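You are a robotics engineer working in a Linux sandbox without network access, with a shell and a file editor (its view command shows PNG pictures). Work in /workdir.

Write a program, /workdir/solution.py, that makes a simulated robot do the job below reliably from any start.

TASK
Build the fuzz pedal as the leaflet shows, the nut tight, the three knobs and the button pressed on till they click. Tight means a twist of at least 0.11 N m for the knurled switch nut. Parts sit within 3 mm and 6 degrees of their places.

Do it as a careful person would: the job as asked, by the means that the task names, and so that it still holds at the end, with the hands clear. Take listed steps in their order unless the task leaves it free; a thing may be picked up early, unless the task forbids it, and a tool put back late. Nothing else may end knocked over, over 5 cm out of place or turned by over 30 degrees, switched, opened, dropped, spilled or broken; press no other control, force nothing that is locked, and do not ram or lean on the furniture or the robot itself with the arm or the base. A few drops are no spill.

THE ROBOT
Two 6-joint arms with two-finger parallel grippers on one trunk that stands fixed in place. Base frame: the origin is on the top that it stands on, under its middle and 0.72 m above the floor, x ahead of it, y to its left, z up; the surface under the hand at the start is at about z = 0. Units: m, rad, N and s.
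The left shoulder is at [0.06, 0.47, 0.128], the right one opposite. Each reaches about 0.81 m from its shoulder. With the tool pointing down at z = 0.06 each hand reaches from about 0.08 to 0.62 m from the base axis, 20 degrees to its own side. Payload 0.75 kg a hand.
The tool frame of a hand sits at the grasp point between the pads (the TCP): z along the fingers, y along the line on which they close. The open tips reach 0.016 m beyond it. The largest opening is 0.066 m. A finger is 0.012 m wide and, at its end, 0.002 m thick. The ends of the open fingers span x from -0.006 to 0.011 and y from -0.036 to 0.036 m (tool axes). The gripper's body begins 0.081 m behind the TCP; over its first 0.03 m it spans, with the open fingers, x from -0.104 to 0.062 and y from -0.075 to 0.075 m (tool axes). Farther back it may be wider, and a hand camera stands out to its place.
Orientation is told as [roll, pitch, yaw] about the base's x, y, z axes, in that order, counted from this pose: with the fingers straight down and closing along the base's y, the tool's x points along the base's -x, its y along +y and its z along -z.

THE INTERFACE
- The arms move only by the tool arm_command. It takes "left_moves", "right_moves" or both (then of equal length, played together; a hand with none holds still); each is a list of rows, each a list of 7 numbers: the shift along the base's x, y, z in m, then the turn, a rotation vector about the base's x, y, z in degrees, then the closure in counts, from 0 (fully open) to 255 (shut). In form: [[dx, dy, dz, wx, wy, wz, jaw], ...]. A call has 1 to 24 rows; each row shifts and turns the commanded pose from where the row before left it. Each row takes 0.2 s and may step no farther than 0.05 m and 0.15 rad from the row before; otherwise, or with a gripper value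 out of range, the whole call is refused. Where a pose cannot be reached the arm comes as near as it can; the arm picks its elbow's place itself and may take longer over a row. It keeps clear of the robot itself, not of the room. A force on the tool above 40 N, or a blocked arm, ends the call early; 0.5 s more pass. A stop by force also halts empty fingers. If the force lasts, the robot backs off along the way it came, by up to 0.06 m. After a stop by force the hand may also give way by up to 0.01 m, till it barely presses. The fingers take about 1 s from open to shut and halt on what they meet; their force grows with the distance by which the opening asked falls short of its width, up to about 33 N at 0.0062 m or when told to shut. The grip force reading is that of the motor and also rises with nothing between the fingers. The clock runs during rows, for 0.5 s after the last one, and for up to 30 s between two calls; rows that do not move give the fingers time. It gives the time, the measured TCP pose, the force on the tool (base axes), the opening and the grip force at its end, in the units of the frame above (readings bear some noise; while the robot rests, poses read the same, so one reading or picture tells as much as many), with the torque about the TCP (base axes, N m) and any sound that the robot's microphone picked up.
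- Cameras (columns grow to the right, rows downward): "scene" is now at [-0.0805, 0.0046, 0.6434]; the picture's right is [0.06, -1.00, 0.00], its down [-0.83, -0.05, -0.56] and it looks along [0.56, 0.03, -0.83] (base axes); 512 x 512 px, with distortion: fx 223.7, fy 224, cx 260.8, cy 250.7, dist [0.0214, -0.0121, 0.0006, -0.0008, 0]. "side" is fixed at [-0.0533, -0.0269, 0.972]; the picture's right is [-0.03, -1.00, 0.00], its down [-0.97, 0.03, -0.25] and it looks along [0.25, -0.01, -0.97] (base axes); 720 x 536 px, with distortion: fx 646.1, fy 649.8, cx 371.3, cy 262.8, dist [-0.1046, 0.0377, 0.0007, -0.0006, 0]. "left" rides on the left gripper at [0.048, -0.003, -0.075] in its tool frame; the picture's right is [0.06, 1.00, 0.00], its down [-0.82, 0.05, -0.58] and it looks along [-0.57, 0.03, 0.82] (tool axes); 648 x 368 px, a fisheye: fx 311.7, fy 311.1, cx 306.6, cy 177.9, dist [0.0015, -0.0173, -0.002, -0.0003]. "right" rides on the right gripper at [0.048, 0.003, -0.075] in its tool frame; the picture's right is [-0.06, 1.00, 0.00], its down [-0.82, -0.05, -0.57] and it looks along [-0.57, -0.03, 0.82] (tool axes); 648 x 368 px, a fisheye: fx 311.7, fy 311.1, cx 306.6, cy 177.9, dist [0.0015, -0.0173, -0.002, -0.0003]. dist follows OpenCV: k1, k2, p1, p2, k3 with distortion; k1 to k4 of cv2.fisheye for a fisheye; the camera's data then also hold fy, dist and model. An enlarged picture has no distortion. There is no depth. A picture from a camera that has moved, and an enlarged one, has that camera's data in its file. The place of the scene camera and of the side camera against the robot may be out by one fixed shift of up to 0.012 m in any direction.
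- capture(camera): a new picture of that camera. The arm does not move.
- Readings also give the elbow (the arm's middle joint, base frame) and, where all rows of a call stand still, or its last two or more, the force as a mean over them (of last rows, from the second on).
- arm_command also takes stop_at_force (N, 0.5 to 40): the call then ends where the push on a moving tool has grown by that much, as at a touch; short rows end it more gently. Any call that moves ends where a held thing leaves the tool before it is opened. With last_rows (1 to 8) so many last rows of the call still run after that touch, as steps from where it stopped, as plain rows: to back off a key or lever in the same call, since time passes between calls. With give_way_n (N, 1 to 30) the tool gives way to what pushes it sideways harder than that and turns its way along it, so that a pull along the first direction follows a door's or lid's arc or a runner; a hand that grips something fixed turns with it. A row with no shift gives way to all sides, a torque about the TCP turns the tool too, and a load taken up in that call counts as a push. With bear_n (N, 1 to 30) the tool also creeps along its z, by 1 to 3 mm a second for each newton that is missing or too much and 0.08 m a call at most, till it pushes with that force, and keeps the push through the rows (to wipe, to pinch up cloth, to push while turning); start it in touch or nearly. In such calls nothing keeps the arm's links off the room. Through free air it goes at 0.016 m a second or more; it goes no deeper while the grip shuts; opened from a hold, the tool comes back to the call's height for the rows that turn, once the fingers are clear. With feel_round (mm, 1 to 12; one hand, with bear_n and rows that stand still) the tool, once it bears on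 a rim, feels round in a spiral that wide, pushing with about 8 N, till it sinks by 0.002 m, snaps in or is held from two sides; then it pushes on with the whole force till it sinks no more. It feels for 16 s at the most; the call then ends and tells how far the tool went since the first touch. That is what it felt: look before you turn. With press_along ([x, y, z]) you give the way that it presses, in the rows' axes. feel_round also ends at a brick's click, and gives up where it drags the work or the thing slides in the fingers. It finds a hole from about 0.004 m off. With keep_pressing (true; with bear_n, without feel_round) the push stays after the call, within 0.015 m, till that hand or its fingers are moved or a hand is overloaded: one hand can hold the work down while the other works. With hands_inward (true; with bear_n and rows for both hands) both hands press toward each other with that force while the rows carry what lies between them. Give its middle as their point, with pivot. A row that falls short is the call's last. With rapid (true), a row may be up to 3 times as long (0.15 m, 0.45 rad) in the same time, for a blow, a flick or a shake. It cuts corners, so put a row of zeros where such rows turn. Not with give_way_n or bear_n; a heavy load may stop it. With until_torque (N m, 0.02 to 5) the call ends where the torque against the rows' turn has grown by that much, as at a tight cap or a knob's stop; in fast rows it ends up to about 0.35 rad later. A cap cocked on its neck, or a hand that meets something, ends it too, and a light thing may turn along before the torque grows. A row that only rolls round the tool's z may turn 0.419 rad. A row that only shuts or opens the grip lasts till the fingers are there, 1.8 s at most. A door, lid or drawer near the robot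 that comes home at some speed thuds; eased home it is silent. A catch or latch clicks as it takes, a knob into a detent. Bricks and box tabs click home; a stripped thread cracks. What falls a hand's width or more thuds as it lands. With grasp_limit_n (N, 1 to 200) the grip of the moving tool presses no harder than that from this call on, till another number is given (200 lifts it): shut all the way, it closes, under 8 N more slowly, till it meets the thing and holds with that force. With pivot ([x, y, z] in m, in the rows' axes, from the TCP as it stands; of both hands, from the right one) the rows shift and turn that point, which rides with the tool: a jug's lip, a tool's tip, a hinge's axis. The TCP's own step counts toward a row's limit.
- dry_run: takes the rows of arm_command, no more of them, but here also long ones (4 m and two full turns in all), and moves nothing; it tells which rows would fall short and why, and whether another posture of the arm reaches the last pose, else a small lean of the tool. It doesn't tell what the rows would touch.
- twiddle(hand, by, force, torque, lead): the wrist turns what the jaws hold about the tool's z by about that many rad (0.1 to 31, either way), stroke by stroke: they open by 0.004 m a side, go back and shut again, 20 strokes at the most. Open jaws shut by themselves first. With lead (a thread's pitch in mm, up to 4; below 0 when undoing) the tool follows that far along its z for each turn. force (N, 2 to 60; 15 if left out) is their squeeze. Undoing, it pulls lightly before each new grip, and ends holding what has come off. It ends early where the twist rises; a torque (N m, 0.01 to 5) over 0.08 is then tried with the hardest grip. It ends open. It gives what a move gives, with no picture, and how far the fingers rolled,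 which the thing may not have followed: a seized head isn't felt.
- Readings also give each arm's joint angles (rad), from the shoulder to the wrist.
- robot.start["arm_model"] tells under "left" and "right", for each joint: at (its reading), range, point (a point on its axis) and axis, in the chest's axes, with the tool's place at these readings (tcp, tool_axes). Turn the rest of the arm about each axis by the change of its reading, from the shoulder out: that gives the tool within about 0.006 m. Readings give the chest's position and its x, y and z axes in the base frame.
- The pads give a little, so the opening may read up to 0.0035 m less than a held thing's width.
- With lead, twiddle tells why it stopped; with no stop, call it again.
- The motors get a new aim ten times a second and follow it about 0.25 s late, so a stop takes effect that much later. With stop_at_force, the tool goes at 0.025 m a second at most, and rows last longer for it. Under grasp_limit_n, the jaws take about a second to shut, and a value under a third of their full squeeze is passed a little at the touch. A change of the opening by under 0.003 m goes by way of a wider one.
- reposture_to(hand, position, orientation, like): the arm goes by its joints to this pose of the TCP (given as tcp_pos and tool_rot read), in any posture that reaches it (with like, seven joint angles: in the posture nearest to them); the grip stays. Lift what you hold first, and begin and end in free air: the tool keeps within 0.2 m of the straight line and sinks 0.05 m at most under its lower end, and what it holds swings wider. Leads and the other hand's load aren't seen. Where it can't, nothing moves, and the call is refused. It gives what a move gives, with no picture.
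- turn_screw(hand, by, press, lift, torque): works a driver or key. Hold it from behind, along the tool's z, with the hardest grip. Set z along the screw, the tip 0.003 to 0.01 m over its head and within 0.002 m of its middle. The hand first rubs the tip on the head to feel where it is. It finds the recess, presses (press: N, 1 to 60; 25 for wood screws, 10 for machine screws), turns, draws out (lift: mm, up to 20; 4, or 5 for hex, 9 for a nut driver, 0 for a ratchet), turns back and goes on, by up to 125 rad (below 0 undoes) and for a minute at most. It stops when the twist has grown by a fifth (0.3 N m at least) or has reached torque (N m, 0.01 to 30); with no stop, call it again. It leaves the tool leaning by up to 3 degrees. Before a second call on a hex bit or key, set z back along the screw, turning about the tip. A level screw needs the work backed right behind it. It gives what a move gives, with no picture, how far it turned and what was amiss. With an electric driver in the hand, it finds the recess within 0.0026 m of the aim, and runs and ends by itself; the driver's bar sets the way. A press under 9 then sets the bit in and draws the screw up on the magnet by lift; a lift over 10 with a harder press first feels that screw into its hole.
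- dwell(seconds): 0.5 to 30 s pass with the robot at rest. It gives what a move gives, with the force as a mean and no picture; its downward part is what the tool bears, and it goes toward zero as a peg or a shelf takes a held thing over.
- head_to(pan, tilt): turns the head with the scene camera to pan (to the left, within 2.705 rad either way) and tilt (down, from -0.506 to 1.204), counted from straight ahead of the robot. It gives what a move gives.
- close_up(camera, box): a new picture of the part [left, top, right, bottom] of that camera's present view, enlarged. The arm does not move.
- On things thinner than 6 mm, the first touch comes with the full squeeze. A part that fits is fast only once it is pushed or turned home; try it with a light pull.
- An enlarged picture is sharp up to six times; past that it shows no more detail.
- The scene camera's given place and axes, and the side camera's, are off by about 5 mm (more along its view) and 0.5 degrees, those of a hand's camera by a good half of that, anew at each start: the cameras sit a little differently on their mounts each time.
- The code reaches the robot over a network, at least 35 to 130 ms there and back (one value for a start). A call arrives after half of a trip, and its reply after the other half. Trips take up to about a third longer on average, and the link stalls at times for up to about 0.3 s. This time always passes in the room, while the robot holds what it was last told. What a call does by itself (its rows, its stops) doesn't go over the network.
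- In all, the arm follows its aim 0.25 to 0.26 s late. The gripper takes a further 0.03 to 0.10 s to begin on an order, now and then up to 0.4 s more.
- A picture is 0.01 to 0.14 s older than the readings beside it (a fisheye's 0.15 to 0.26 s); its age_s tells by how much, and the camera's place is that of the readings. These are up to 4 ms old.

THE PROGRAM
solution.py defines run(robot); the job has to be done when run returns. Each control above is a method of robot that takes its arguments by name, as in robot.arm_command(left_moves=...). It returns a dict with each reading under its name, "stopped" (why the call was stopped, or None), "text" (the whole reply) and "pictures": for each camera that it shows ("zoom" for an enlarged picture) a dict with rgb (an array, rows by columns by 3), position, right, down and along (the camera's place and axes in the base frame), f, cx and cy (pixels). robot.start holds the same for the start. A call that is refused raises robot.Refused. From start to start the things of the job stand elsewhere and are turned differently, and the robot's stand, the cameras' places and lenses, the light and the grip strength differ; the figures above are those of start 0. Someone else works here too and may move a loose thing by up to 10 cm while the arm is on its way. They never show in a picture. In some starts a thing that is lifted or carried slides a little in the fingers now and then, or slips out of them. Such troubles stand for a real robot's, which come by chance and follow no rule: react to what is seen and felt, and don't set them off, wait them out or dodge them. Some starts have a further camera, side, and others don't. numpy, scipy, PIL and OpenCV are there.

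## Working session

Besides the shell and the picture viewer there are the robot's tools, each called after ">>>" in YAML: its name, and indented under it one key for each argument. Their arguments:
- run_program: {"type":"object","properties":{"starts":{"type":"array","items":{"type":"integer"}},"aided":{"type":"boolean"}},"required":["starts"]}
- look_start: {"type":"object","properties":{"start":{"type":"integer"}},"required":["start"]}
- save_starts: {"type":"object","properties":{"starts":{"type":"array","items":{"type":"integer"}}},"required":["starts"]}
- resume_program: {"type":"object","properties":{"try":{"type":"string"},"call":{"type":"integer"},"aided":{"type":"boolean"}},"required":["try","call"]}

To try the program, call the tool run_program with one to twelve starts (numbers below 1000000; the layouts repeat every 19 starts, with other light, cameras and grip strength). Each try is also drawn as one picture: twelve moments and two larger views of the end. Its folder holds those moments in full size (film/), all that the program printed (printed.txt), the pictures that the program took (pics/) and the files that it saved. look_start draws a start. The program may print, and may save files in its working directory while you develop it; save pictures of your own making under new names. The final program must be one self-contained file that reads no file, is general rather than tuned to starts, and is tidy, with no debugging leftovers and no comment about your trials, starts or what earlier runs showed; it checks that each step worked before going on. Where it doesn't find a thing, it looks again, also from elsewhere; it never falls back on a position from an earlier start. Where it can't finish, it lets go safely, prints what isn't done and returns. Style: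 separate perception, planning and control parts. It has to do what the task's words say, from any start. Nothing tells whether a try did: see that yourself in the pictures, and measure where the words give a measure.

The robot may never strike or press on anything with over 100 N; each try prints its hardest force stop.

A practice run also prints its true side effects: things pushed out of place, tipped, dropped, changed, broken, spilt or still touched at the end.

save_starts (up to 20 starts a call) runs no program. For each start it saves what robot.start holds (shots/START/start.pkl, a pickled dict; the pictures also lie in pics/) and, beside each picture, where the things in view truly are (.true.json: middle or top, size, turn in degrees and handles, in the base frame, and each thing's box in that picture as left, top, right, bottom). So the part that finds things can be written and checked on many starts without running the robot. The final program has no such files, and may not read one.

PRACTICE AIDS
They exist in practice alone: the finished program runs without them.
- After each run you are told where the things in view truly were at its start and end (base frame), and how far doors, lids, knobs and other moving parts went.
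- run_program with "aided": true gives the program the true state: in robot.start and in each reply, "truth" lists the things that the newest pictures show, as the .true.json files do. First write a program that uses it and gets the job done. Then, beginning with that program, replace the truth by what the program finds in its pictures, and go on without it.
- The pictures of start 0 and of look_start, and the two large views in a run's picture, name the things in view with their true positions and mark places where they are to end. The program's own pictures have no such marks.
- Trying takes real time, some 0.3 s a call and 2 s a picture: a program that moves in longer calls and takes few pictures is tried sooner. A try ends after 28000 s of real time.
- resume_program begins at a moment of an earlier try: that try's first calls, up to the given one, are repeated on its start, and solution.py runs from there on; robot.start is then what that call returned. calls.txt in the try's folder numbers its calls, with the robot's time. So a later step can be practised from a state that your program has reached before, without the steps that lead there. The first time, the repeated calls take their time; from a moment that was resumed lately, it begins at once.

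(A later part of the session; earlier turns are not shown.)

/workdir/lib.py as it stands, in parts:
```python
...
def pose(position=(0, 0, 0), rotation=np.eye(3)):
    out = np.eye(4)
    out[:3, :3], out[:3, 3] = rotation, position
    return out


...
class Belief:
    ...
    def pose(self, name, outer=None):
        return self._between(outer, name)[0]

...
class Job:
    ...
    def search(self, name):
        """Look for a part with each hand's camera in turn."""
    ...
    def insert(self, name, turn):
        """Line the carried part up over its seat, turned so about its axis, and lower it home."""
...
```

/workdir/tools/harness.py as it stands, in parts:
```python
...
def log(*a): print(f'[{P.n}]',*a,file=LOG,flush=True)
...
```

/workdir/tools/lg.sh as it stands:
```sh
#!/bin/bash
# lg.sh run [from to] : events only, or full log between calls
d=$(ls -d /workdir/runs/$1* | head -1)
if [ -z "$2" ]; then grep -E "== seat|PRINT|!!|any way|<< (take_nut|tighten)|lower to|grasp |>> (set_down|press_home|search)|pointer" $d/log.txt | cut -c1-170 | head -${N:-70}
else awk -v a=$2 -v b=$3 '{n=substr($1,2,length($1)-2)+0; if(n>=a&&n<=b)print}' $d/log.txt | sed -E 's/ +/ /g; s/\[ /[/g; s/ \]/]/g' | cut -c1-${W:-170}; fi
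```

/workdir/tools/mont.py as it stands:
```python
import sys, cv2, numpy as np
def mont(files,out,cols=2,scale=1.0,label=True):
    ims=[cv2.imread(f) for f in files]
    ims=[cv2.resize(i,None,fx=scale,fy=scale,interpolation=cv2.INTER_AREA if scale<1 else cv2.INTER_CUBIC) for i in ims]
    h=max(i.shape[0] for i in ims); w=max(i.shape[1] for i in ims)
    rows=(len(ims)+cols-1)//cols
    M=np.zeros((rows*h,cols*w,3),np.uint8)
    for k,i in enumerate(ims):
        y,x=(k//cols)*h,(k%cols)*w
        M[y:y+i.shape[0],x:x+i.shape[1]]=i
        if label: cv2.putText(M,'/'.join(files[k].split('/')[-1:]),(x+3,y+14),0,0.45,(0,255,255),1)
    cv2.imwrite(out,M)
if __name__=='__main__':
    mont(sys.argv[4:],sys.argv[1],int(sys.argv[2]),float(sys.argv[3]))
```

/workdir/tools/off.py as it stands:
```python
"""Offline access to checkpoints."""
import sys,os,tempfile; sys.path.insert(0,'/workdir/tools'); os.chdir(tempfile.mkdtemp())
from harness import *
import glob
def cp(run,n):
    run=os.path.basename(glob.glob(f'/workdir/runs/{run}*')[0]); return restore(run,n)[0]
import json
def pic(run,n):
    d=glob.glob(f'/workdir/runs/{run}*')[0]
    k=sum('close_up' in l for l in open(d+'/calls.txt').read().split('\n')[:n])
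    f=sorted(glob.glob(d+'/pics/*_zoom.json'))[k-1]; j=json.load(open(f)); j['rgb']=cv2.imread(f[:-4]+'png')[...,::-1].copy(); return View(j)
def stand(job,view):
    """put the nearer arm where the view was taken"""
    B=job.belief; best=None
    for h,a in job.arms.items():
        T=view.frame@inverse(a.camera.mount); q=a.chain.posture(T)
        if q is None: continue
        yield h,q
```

View /workdir/runs/042_start51/film.png

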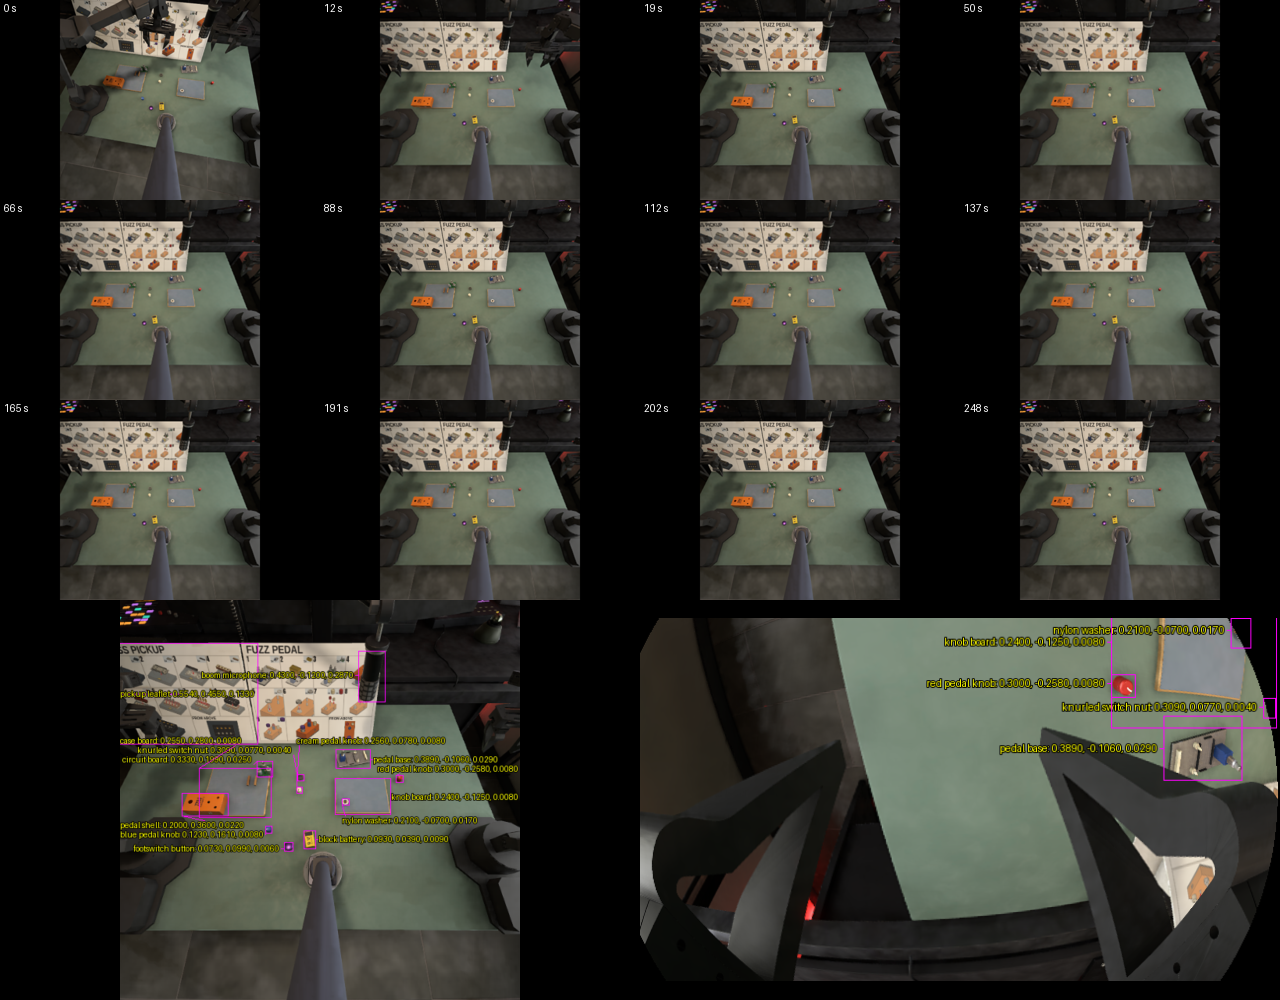

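```bash
cd /workdir && for d in runs/039* runs/04[012]*; do python3 - $d <<'E'
import sys,re
L=[l for l in open(sys.argv[1]+'/log.txt',errors='ignore') if ' mic ' in l][:2]
o=[]
for l in L:
    m=re.search(r'mic (\S+) median \S+ \[\s*(\S+)\s+(\S+?)\] true \[(\S+), (\S+),',l)
    o.append(f'{m[1]} ({float(m[2])-1000*float(m[4]):+.0f},{float(m[3])-1000*float(m[5]):+.0f})' if m else '?')
print(sys.argv[1][5:],*o,end=' | ')
E
done; echo; cat > /tmp/t2.py <<'E'
import sys; sys.path.insert(0,'/workdir/tools')
from off import *
import re
for d in sorted(glob.glob('/workdir/runs/04[012]*')):
    r=os.path.basename(d); ns=sorted(int(re.search(r'cp_(\d+)',f)[1]) for f in glob.glob(d+'/cp_*.pkl'))
    tx=float(re.search(r' mic .* true \[(\S+),',open(d+'/log.txt',errors='ignore').read())[1])
    o=[]
    for n in (ns[1],ns[2],ns[-1]):
        B=cp(r,n).belief; o.append((round((B.pose('leaflets')[0,3]-0.027-tx)*1000),round((B.pose('microphone')[0,3]-tx)*1000)))
    print(r,o)
E
python3 /tmp/t2.py
```

```text
039_start10 0.18 (-30,+259) 0.30 (+12,-4) | 039_start12 0.34 (+8,-4) 0.34 (+10,-4) | 039_start13 0.28 (+24,+5) 0.34 (+25,+2) | 039_start14 0.30 (+9,-14) 0.29 (+7,-13) | 039_start17 0.32 (+12,-14) 0.28 (+14,-16) | 039_start27 0.32 (+15,+10) 0.30 (+21,+9) | 039_start31 0.31 (+26,-6) 0.32 (+26,-5) | 039_start8 0.26 (+26,-7) 0.31 (+28,-8) | 040_start25 0.28 (+16,-10) 0.29 (+14,-9) | 040_start31 0.31 (+26,-6) 0.32 (+26,-5) | 040_start38 0.33 (+12,+6) 0.33 (+15,+4) | 040_start39 ? 0.31 (+14,+1) | 040_start40 ? 0.29 (+17,-10) | 040_start41 0.33 (+13,-13) 0.32 (+16,-13) | 041_start42 0.32 (+9,-7) 0.31 (+7,-6) | 041_start43 ? 0.31 (+6,+12) | 041_start45 ? 0.33 (+33,-8) | 041_start46 0.30 (+12,+1) 0.33 (+13,+1) | 041_start47 0.27 (+17,-4) 0.32 (+16,-4) | 041_start48 ? 0.29 (+19,-10) | 042_start49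 0.32 (+10,-7) 0.29 (+14,-9) | 042_start51 0.34 (+13,+0) 0.30 (+31,-5) | 042_start52 0.21 (+100,-32) 0.31 (+8,-1) | 042_start53 0.33 (+21,-4) 0.31 (+21,-3) | 042_start54 0.24 (+19,+0) 0.32 (+13,+1) | 042_start55 ? 0.29 (+24,-9) | 
040_start25 [(14, 14), (13, 12), (11, 14)]
040_start31 [(17, 26), (-5, 4), (-2, 7)]
040_start38 [(12, 15), (7, 10), (10, 14)]
040_start39 [(6, 14), (6, 13), (2, 11)]
040_start40 [(14, 17), (2, 4), (0, 3)]
040_start41 [(10, 16), (0, 6), (8, 14)]
041_start42 [(-1, 7), (6, 14), (-1, 6)]
041_start43 [(3, 6), (17, 19), (5, 7)]
041_start45 [(27, 33), (14, 20), (5, 13)]
041_start46 [(13, 13), (-1, -1), (-1, -1)]
041_start47 [(13, 16), (5, 10), (-13, -8)]
041_start48 [(25, 19), (8, 3), (10, 7)]
042_start49 [(8, 14), (5, 12), (3, 8)]
042_start51 [(2, 31), (2, 31), (2, 31)]
042_start52 [(5, 8), (3, 7), (4, 7)]
042_start53 [(9, 21), (11, 24), (11, 24)]
042_start54 [(10, 13), (13, 16), (13, 16)]
042_start55 [(19, 24), (10, 16), (-2, 1)]
```

```bash
cd /workdir && W=170 tools/lg.sh 042_start53 134 172 | grep -v "fit batt" | cut -c1-150; grep -a "HELD" runs/042_start53/log.txt | tail -12 | cut -c1-90
```

```text
[134] t=253 r 7 [1.2 2.6 46.] p [276.5 -104. 55.4] F [0.3, 0.8, -7.9] Tz 0.0 w 47.2 26.9 
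[134] == step battery t=253
[134] >> deliver battery
[135] >> insert battery
[136] t=258 r 12 [-22.8 37.2 9.7] p [256.6 -66.6 75.] F [-5.2, -10.7, -1.4] Tz 0.02 w 47.2 26.8 
[137] t=262 r 14 [-22.9 37.3 16.7] p [231.8 -27.9 91.4] F [-5.3, -12.6, -2.2] Tz -0.04 w 47.2 26.7 
[138] fit base 0.62 101 chi 2 f1119 innov [-0.3 -2.1 0. -0.7 -0.3 -0.3] sd [2.1 2. 1.1 0.4 0.4 1.] 0.3s
[140] t=265 r 9 [1.1 -3.4 -62.1] p [232.9 -29.9 33.4] F [0.4, -0.2, 3.1] Tz 0.06 w 47.2 26.5 
[140] lower from [1.5 -0.2 8.2 0. -0.1 -0.1]
[140] lower to 8.0 [1.5 -0.2 8.2 0. -0.1 -0.1]
[141] fit base 0.74 152 chi 1 f571 innov [1. -0.5 0.1 0.3 -0.1 0.3] sd [1.5 1.6 1. 0.3 0.3 1.] 0.3s
[143] t=267 r 3 [0. -0.1 2.4] p [232.3 -31.3 33.] F [-3.5, -10.5, 0.4] Tz 0.08 w 47.2 26.5 
[144] t=269 r 3 [-1.3 2.2 -2.1] p [233.3 -29.2 31.9] F [1.6, 3.8, 2.5] Tz -0.04 w 47.2 26.8 
[145] t=270 r 3 [-0.6 -0.9 1.6] p [232.3 -29.4 31.7] F [1.2, 0.5, 0.0] Tz 0.0 w 47.2 26.4 
[145] lined up battery True [-0.2 0. 6.5 0. -0.1 -0.1] true [-1.9 0.7 8.5 0. 0. 0.] tilt 1
[145] lower from [-0.2 0. 6.5 0. -0.1 -0.1]
[146] t=271 r 3 [1.4 -0.8 -7.1] p [231.8 -29.8 28.8] F [-0.9, -0.7, 5.7] Tz 0.01 w 47.2 26.6 
[146] lower to 4.0 [-0.1 -0.7 3.5 -0.3 -0.2 -0.]
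[147] lower from [-1.8 -0.2 3.2 -0.3 -0.3 -0.]
[148] t=273 r 3 [0.6 1.1 1.5] p [232.5 -28.9 28.2] F [1.4, 3.9, 6.6] Tz 0.0 w 47.2 27.3 
[148] push 2.6
[149] t=274 r 3 [-1.8 -0.3 -5.4] p [232.4 -28.6 28.2] F [-2.0, -6.6, 9.5] Tz -0.09 w 47.2 27.1 
[149] push 3.3
[149] lower to HELD -8.0 [-0.9 0.6 3. 0.1 0.1 0.1]
[151] t=276 r 6 [1. 5. 30.4] p [232.2 -28.4 37.1] F [1.8, 3.2, -6.6] Tz 0.01 w 47.2 26.6 
[152] fit base 0.76 153 chi 1 f599 innov [-0.5 -0.1 0.2 0.4 0. 0.1] sd [1.6 1.6 1. 0.3 0.3 1.1] 0.4s
[154] t=279 r 3 [0.4 -3.7 -11.] p [233. -28.5 33.2] F [5.6, 13.6, -2.1] Tz -0.01 w 47.2 26.5 
[154] lower from [-0.3 1.2 7.9 -0.2 -0. 0.1]
[154] lower to 8.0 [-0.3 1.2 7.9 -0.2 -0. 0.1]
[155] fit base 0.73 151 chi 0 f573 innov [0.2 0.4 -0.1 -0. 0. -0.1] sd [1.3 1.4 0.8 0.2 0.2 1.] 0.2s
[157] t=281 r 3 [-0.5 -2.7 -5.5] p [233. -30.3 33.1] F [-0.4, -1.0, -1.2] Tz 0.0 w 47.2 26.4 
[158] t=282 r 3 [-1.9 2.7 -1.5] p [232.4 -28.4 33.] F [2.2, 4.9, 1.8] Tz -0.01 w 47.2 26.9 
[159] t=283 r 3 [1.4 -1.9 -0.2] p [231.7 -28.3 32.9] F [2.1, 4.1, 1.6] Tz 0.04 w 47.2 26.9 
[160] t=284 r 3 [0.8 -0.6 -0.2] p [232.1 -29.5 32.1] F [-0.4, -0.2, 0.6] Tz 0.0 w 47.2 26.8 
[160] lined up battery True [-0.1 -0.4 6.9 -0.2 -0.2 -0.3] true [-1. 0.2 8.5 0. 0. 0.] tilt 1
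[160] lower from [-0.1 -0.4 6.9 -0.2 -0.2 -0.3]
[161] t=285 r 3 [-0. 0.7 -7.1] p [232.5 -29.2 28.7] F [0.1, 1.9, 3.5] Tz -0.06 w 47.2 27.3 
[161] lower to 4.0 [-0.2 0.4 3.6 0.1 0.1 -0.2]
[162] lower from [-1.9 0.4 3.6 0.1 -0. -0.1]
[163] t=287 r 3 [-0.2 0.6 -0.] p [232.8 -28.2 28.2] F [2.4, 6.1, 5.7] Tz -0.08 w 47.2 26.8 
[164] t=288 r 3 [-1.7 -1.7 -5.9] p [232.9 -28.2 28.] F [0.8, 2.2, 11.0] Tz -0.04 w 47.2 26.8 
[164] push 6.6
[164] lower to HELD -8.0 [-0.9 1.4 2.9 0.5 0.2 -0.1]
[166] t=290 r 6 [1.9 6.6 31.2] p [232.5 -28.1 38.9] F [3.2, 6.9, -5.1] Tz -0.02 w 47.2 26.3 
[167] fit base 0.71 138 chi 0 f606 innov [-0.4 0.1 -0. 0. 0.1 0.] sd [1.6 1.6 1. 0.3 0.3 1.1] 0.2s
[169] t=292 r 3 [-0.4 -4.2 -12.7] p [232.6 -28.3 35.2] F [2.1, 9.1, 0.9] Tz 0.01 w 47.2 27.0 
[169] lower from [-0.8 0.8 10.1 0.2 0.1 -0.1]
[170] t=294 r 3 [-0.5 -1.6 -8.9] p [232.4 -29.2 32.1] F [0.6, 0.6, 2.8] Tz 0.02 w 47.2 27.1 
[170] lower to 8.0 [-0.2 0.2 7. 0.1 0.1 -0.1]
[171] fit base 0.72 151 chi 0 f570 innov [0.1 0.4 0.1 -0. -0.1 0.] sd [1.4 1.5 0.8 0.3 0.2 1.] 0.2s
[294]    lower to HELD -8.0 [-0.4  0.9  2.8  0.3  0.2 -0. ]
[308]    lower to HELD -8.0 [-0.6  1.6  3.   0.4  0.1 -0.1]
[325]    lower to HELD -8.0 [-1.2  0.9  3.3  0.4  0.3 -0.1]
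[349]    lower to HELD -8.0 [-0.2  0.8  3.   0.2  0.1  0.1]
[362]    lower to HELD -8.0 [-0.5  0.4  2.6  0.3  0.2 -0. ]
[379]    lower to HELD -8.0 [-0.8  0.3  3.1  0.1  0.2  0. ]
[391]    lower to HELD -8.0 [-0.2  0.3  3.   0.1  0.2  0. ]
[413]    lower to HELD -8.0 [-0.7 -0.2  3.   0.   0.2  0. ]
[428]    lower to HELD -8.0 [-0.8  0.9  2.3  0.3  0.2 -0.2]
[444]    lower to HELD -8.0 [-1.1  1.3  3.1  0.4  0.3  0. ]
[457]    lower to HELD -8.0 [-0.6  0.5  2.9  0.3  0.1  0. ]
[473]    lower to HELD -15.0 [ 0.8 -1.4 -2.1 -0.4 -0.3 -0.2]
```

```bash
cd /workdir && W=170 tools/lg.sh 042_start53 134 166 | grep "fit batt" | cut -c1-150; python3 tools/mont.py v/a.jpg 3 0.7 runs/042_start53/ov/{141,142,147,155,156,162}.jpg; grep -ah "lined up battery" runs/04[012]*/log.txt | sed 's/  */ /g; s/\[ /[/g' | awk '{gsub(/\[/,""); printf "%.1f/%.1f ", $13-$6, $14-$7}'
```

```text
[135] fit battery 0.83 137 chi 0 f931 innov [-0.1 0.5 -0.4 0. -0. 0.1] sd [1.3 1.4 1.2 3.4 3.4 3.4] 0.4s
[139] fit battery 0.78 130 chi 0 f1029 innov [0.1 0. 0.2 -0.2 -0.2 -0.] sd [0.5 0.5 0.6 1.5 1.5 1.5] 0.5s
[142] fit battery 0.79 130 chi 0 f1031 innov [-0. -0. 0. 0. 0.2 0.] sd [0.5 0.5 0.6 1.5 1.5 1.5] 0.2s
[147] fit battery 0.80 133 chi 0 f1031 innov [0. 0. -0. 0. -0. -0.] sd [0.5 0.5 0.6 1.5 1.5 1.5] 0.2s
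[150] fit battery 0.81 108 chi 0 f1031 innov [-0. -0.1 -0.1 -0.2 0.1 0.] sd [0.5 0.5 0.6 1.5 1.5 1.5] 0.2s
[153] fit battery 0.79 130 chi 0 f1031 innov [-0. 0.1 0.1 0.3 0. 0.] sd [0.5 0.5 0.6 1.5 1.5 1.5] 0.2s
[156] fit battery 0.79 130 chi 0 f1031 innov [-0. 0. 0. 0. 0. -0.] sd [0.5 0.5 0.6 1.5 1.5 1.5] 0.1s
[162] fit battery 0.80 132 chi 0 f1031 innov [0. -0. -0. -0. -0. 0.] sd [0.5 0.5 0.6 1.5 1.5 1.5] 0.1s
[165] fit battery 0.80 108 chi 0 f1031 innov [0. -0. -0. 0.2 -0. -0.] sd [0.5 0.5 0.6 1.5 1.5 1.5] 0.1s
-0.5/0.1 -0.6/2.3 0.7/0.7 0.0/0.6 -0.2/0.7 1.7/-1.5 0.2/0.2 0.2/-0.1 0.2/-1.6 -0.2/0.2 -0.1/1.0 0.1/0.7 -0.1/0.2 0.5/-0.2 0.0/0.0 0.7/0.4 -0.2/-0.5 -0.1/-0.1 -0.2/-0.4 -0.3/0.5 -1.7/0.7 -0.9/0.6 0.2/-2.1 -1.8/0.2 -0.3/-1.0 -1.3/0.4 -1.4/0.1 -1.7/0.9 -1.9/1.2 -2.0/0.8 0.2/-0.5 -0.3/-3.2 -1.4/0.5 -0.2/-2.0 -2.1/1.0 0.1/-0.9 -1.1/0.0 -1.9/0.1 -1.5/1.1 -1.9/0.8 -0.4/-0.7 -0.2/0.6 
```

View /workdir/v/a.jpg

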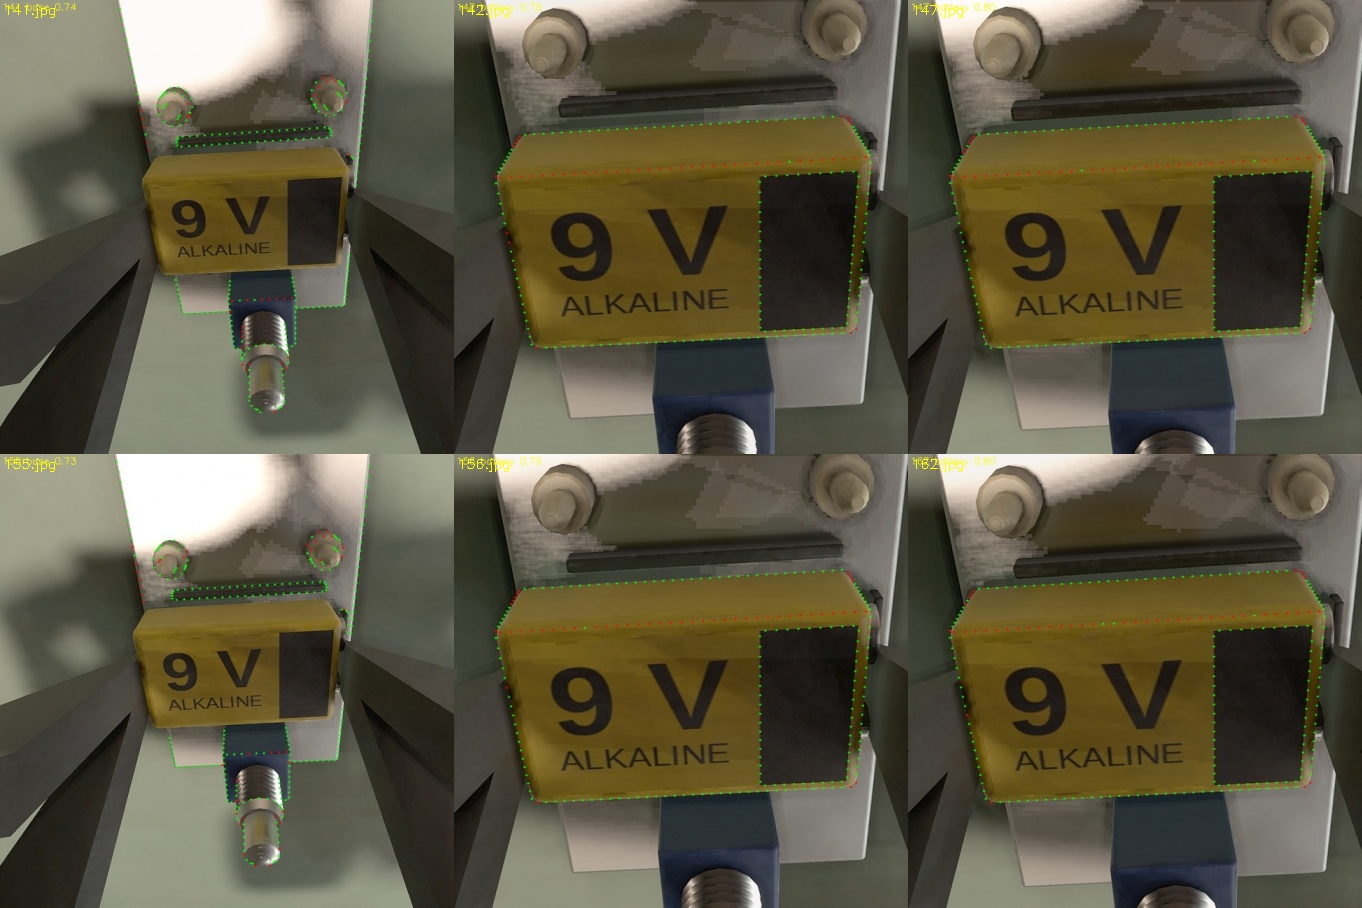

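```bash
cd /workdir && grep -aE "PRINT|!! |== seat [rnwc]|>> (set_down|search|take_stock|press_home)|survey|any way" runs/042_start54/log.txt | grep -av "!! trouble" | sed -E 's/ +/ /g; s/\[ /[/g; s/ \]/]/g; s/survey (base [^]]*\]).*(nut [^r]*)(red [^c]*).*/survey \1 \2 \3/' | cut -c1-150 | awk 'NR<70'
```

```text
[10] >> take_stock
[21] survey base [7 0 0] nut [5 0 0]  red [6 -1 0] 
[37] survey base [9 3 0] nut [6 3 0]  red [7 1 0] 
[50] >> set_down base
[52] !! DROP base from z 95 [0.224, -0.001, 0.039] tilt 10
[52] PRINT the right hand was dropped
[53] PRINT the base has left the fingers
[64] survey base [16 -1 -10] nut [5 -2 0]  red [6 -3 0] 
[69] any way base 0.26 tilt 14 11.0s
[69] PRINT the base is not where it was seen
[81] survey base [6 -2 0] nut [5 -2 0]  red [6 -3 0] 
[93] >> set_down base
[100] PRINT something lies where the base was to go
[101] PRINT the base has left the fingers
[104] >> take_stock
[115] survey base [6 0 0] nut [5 0 0]  red [6 -1 0] 
[129] survey base [10 1 0] nut [11 1 0]  red [11 -1 0] 
[147] !! DROP battery from z 124 [0.251, 0.065, 0.009] tilt 0
[147] PRINT the left hand was dropped
[148] PRINT the battery has left the fingers
[159] survey base [10 2 0] nut [10 2 0]  red [11 0 0] 
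[207] !! DROP board from z 75 [0.155, -0.034, 0.028] tilt 0
[207] PRINT the left hand was dropped
[208] PRINT the circuit board has left the fingers
[219] survey base [10 2 0] nut [10 3 0]  red [11 1 0] 
[230] >> set_down board
[242] any way board 0.73 tilt 0 5.3s
[296] !! DROP shell from z 132 [0.193, 0.132, 0.014] tilt 0
[296] PRINT the left hand was dropped
[297] PRINT the shell has left the fingers
[308] survey base [5 1 0] nut [6 2 0]  red [6 1 0] 
[319] >> set_down shell
[393] !! DROP washer from z 107 [0.254, -0.061, 0.014] tilt 31
[393] PRINT the right hand was dropped
[394] PRINT the washer has left the fingers
[405] survey base [4 1 0] nut [5 2 0]  red [5 2 0] 
[450] == seat washer clicked False [-0.5 0. 0.1 -0. 0.1 149.9] true [-0.3 -0.1 1. 0. 0. 79.] tilt 0 True
[454] any way nut 0.74 tilt 179 4.2s
[469] !! DROP nut from z 88 [0.196, 0.035, 0.046] tilt 0
[469] PRINT the left hand was dropped
[470] PRINT the nut has left the fingers
[481] survey base [2 1 0] nut MISSING  red [5 1 0] 
[481] >> search nut
[483] survey base [2 1 0] nut MISSING  red [5 1 0] 
[485] survey base [2 1 0] nut MISSING  red [5 1 0] 
[487] survey base [2 1 0] nut MISSING  red [5 1 0] 
[489] survey base [2 1 0] nut MISSING  red [5 1 0] 
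[491] survey base [2 1 0] nut MISSING  red [5 1 0] 
[495] survey base [2 1 0] nut MISSING  red [5 1 0] 
[497] survey base [2 1 0] nut MISSING  red [5 1 0] 
[499] survey base [2 1 0] nut MISSING  red [5 1 0] 
[501] survey base [2 1 0] nut MISSING  red [5 1 0] 
[503] survey base [2 1 0] nut MISSING  red [5 1 0] 
[503] PRINT the nut is nowhere to be seen
[515] survey base [2 1 0] nut MISSING  red [5 1 0] 
[515] >> search nut
[517] survey base [2 1 0] nut MISSING  red [5 1 0] 
[519] survey base [2 1 0] nut MISSING  red [5 1 0] 
[521] survey base [2 1 0] nut MISSING  red [5 1 0] 
[523] survey base [2 1 0] nut MISSING  red [5 1 0] 
[525] survey base [2 1 0] nut MISSING  red [5 1 0] 
[529] survey base [2 1 0] nut MISSING  red [5 1 0] 
[531] survey base [2 1 0] nut MISSING  red [5 1 0] 
[533] survey base [2 1 0] nut MISSING  red [5 1 0] 
[535] survey base [2 1 0] nut MISSING  red [5 1 0] 
[537] survey base [2 1 0] nut MISSING  red [5 1 0] 
[537] PRINT the nut is nowhere to be seen
[541] >> take_stock
[552] survey base [7 0 0] nut MISSING  red [6 -1 0] 
```

View /workdir/runs/042_start54/film.png

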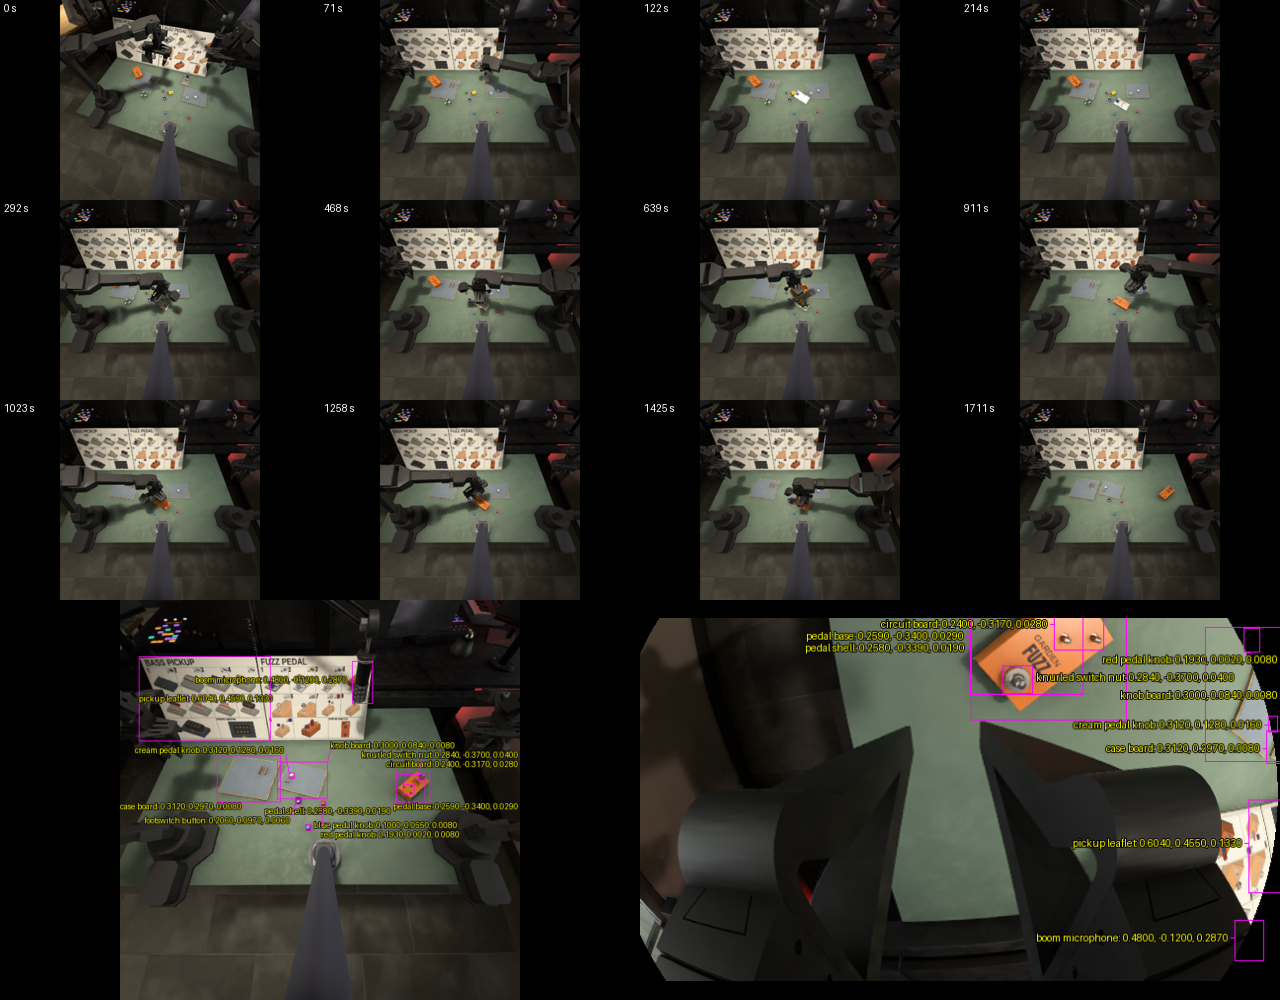

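```bash
cd /workdir && awk '{n=substr($1,2,length($1)-2)+0; if(n>=552)print}' runs/042_start54/log.txt | grep -aE "PRINT|!! |== seat [rnwc]|>> (set_down|search|take_stock|press_home|insert)|any way|lower to H|lined|pointer|nut [^M]*red" | grep -av "!! trouble" | sed -E 's/ +/ /g; s/\[ /[/g; s/ \]/]/g; s/survey (base [^]]*\]).*(nut [^r]*)(red [^c]*).*/survey \1 \2 \3/' | cut -c1-140 | head -70
```

```text
[568] survey base [7 2 0] nut [11 3 -9]  red [6 1 0] 
[772] pointer [2.25, 1.85]
[781] >> insert red
[783] !! DROP red from z 98 [0.129, -0.088, 0.008] tilt 0
[783] PRINT the right hand was dropped
[784] PRINT the red knob has left the fingers
[795] survey base [11 2 0] nut [11 2 -1]  red [8 1 0] 
[797] pointer [2.39, 1.81]
[806] >> insert red
[817] lined up red True [0.3 -0.3 14.4 0.5 0. 0.] true [-4.3 3.6 16. 0. 0. -1.] tilt 2
[819] lower to HELD 4.0 [1. -1.3 8.7 -0.4 -0.2 0.1]
[841] lined up red True [-0.4 -1.8 14.8 -0.1 0.2 0.] true [-5.7 4. 10. 0. 0. 0.] tilt 3
[842] lower to HELD 4.0 [-0.2 -2.3 14.5 -0.4 0.1 0.1]
[856] lined up red True [-0.5 -1. 15.1 0. 0. 0.1] true [-5.5 5.4 12. 0. 0. 0.] tilt 4
[858] lower to HELD 4.0 [-0.2 -1.2 13.5 -0.1 -0. 0.1]
[863] lower to HELD -8.0 [3.3 -2.9 13.3 -0.2 -0. -0.2]
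[875] lined up red True [0.7 -0.3 13.5 0.6 0.3 -0.1] true [-4.4 2.4 11. 0. 0. 0.] tilt 2
[877] lower to HELD 4.0 [0.5 -0.7 13. -0. -0. 0.1]
[884] PRINT the red knob does not sit right; taking it up again
[884] == seat red clicked True [6.2 -3.6 3. 1.1 2.4 -1.7] true [0.4 0.4 1. 0. 0. -1.] tilt 0 False
[896] >> insert red
[908] lower to HELD 15.0 [8.1 4.8 14.3 0.1 -0.4 0.7]
[908] lined up red False [8.1 4.8 14.3 0.1 -0.4 0.7] true [-2.7 -4.3 7. 0. 0. 3.] tilt 17
[922] lined up red True [-0.5 4.4 12.5 -0. 0.3 -0.4] true [2.3 -6.3 15. 0. 0. 17.] tilt 20
[949] == seat red clicked False [-2.6 -4.7 -5.1 -2.5 1.2 -1.] true [0.7 2.3 -2. 0. 0. 20.] tilt 5 False
[949] PRINT the red knob is not to be seen on the pedal
[961] survey base [18 -4 -5] nut [19 -4 -10]  red [11 0 -4] 
[963] pointer [2.23, 1.55]
[973] >> insert red
[979] PRINT the pedal is not where it was seen
[990] survey base [-9 342 -122] nut [-39 327 -99]  red [9 -7 -2] 
[992] >> set_down red
[993] !! moved knob board [0.291, -0.126, 0.008] -90.0 -> [0.291, -0.035, 0.008] -98.0
[995] !! moved knob board [0.291, -0.035, 0.008] -98.0 -> [0.29, -0.027, 0.008] -98.0
[996] !! moved knob board [0.29, -0.027, 0.008] -98.0 -> [0.288, -0.025, 0.008] -97.0
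[996] lower to HELD -15.0 [3.8 6.9 33.9 0.5 -0.7 0.7]
[996] PRINT something lies where the red knob was to go
[1007] survey base [-13 343 -124] nut [-43 328 -102]  red [6 -7 -3] 
[1008] >> set_down red
[1009] !! moved knob board [0.289, -0.024, 0.008] -97.0 -> [0.29, 0.007, 0.008] -98.0
[1011] !! moved knob board [0.29, 0.007, 0.008] -98.0 -> [0.288, 0.015, 0.008] -99.0
[1012] lower to HELD -15.0 [4.6 6. 37. 0.2 -1. 0.5]
[1012] PRINT something lies where the red knob was to go
[1023] survey base [-15 339 -126] nut [-46 322 -103]  red [7 -7 -2] 
[1024] >> set_down red
[1025] !! moved knob board [0.288, 0.014, 0.008] -99.0 -> [0.289, 0.045, 0.008] -100.0
[1027] !! moved knob board [0.289, 0.045, 0.008] -100.0 -> [0.29, 0.051, 0.008] -101.0
[1027] PRINT the right hand was stopped in row 6 (right hand): the force on the tool passed its limit at 40 N (the readings are from after t
[1029] !! moved knob board [0.29, 0.051, 0.008] -101.0 -> [0.287, 0.049, 0.008] -101.0
[1030] >> set_down red
[1033] !! moved knob board [0.287, 0.05, 0.008] -101.0 -> [0.291, 0.053, 0.008] -103.0
[1034] !! moved knob board [0.291, 0.053, 0.008] -103.0 -> [0.289, 0.05, 0.008] -101.0
[1035] lower to HELD -15.0 [2.7 1.3 41.2 0. -0.6 0.3]
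[1035] PRINT something lies where the red knob was to go
[1037] !! moved knob board [0.289, 0.05, 0.008] -101.0 -> [0.288, 0.047, 0.008] -100.0
[1046] survey base [-9 341 -125] nut [-40 324 -99]  red [7 -7 -1] 
[1047] >> set_down red
[1048] !! moved knob board [0.288, 0.047, 0.008] -100.0 -> [0.29, 0.078, 0.008] -101.0
[1050] !! moved knob board [0.29, 0.078, 0.008] -101.0 -> [0.292, 0.081, 0.008] -102.0
[1050] PRINT the right hand was stopped in row 7 (right hand): the force on the tool passed its limit at 40 N (the readings are from after t
[1053] >> set_down red
[1056] !! moved knob board [0.292, 0.081, 0.008] -103.0 -> [0.299, 0.084, 0.008] -106.0
[1058] lower to HELD -15.0 [2.6 2.6 35.9 0.4 -0.7 -0.1]
[1058] PRINT something lies where the red knob was to go
[1069] survey base [11 -3 0] nut [12 -2 -1]  red [7 -7 -1] 
[1071] >> set_down red
[1085] lower to HELD -15.0 [1.8 -0.5 0.4 -0.3 -0.5 0.2]
[1089] pointer [-0.04, 1.9]
[1101] >> set_down red
[1115] lower to HELD -15.0 [1.6 -0.2 -2.6 0. -0.4 -0.]
```

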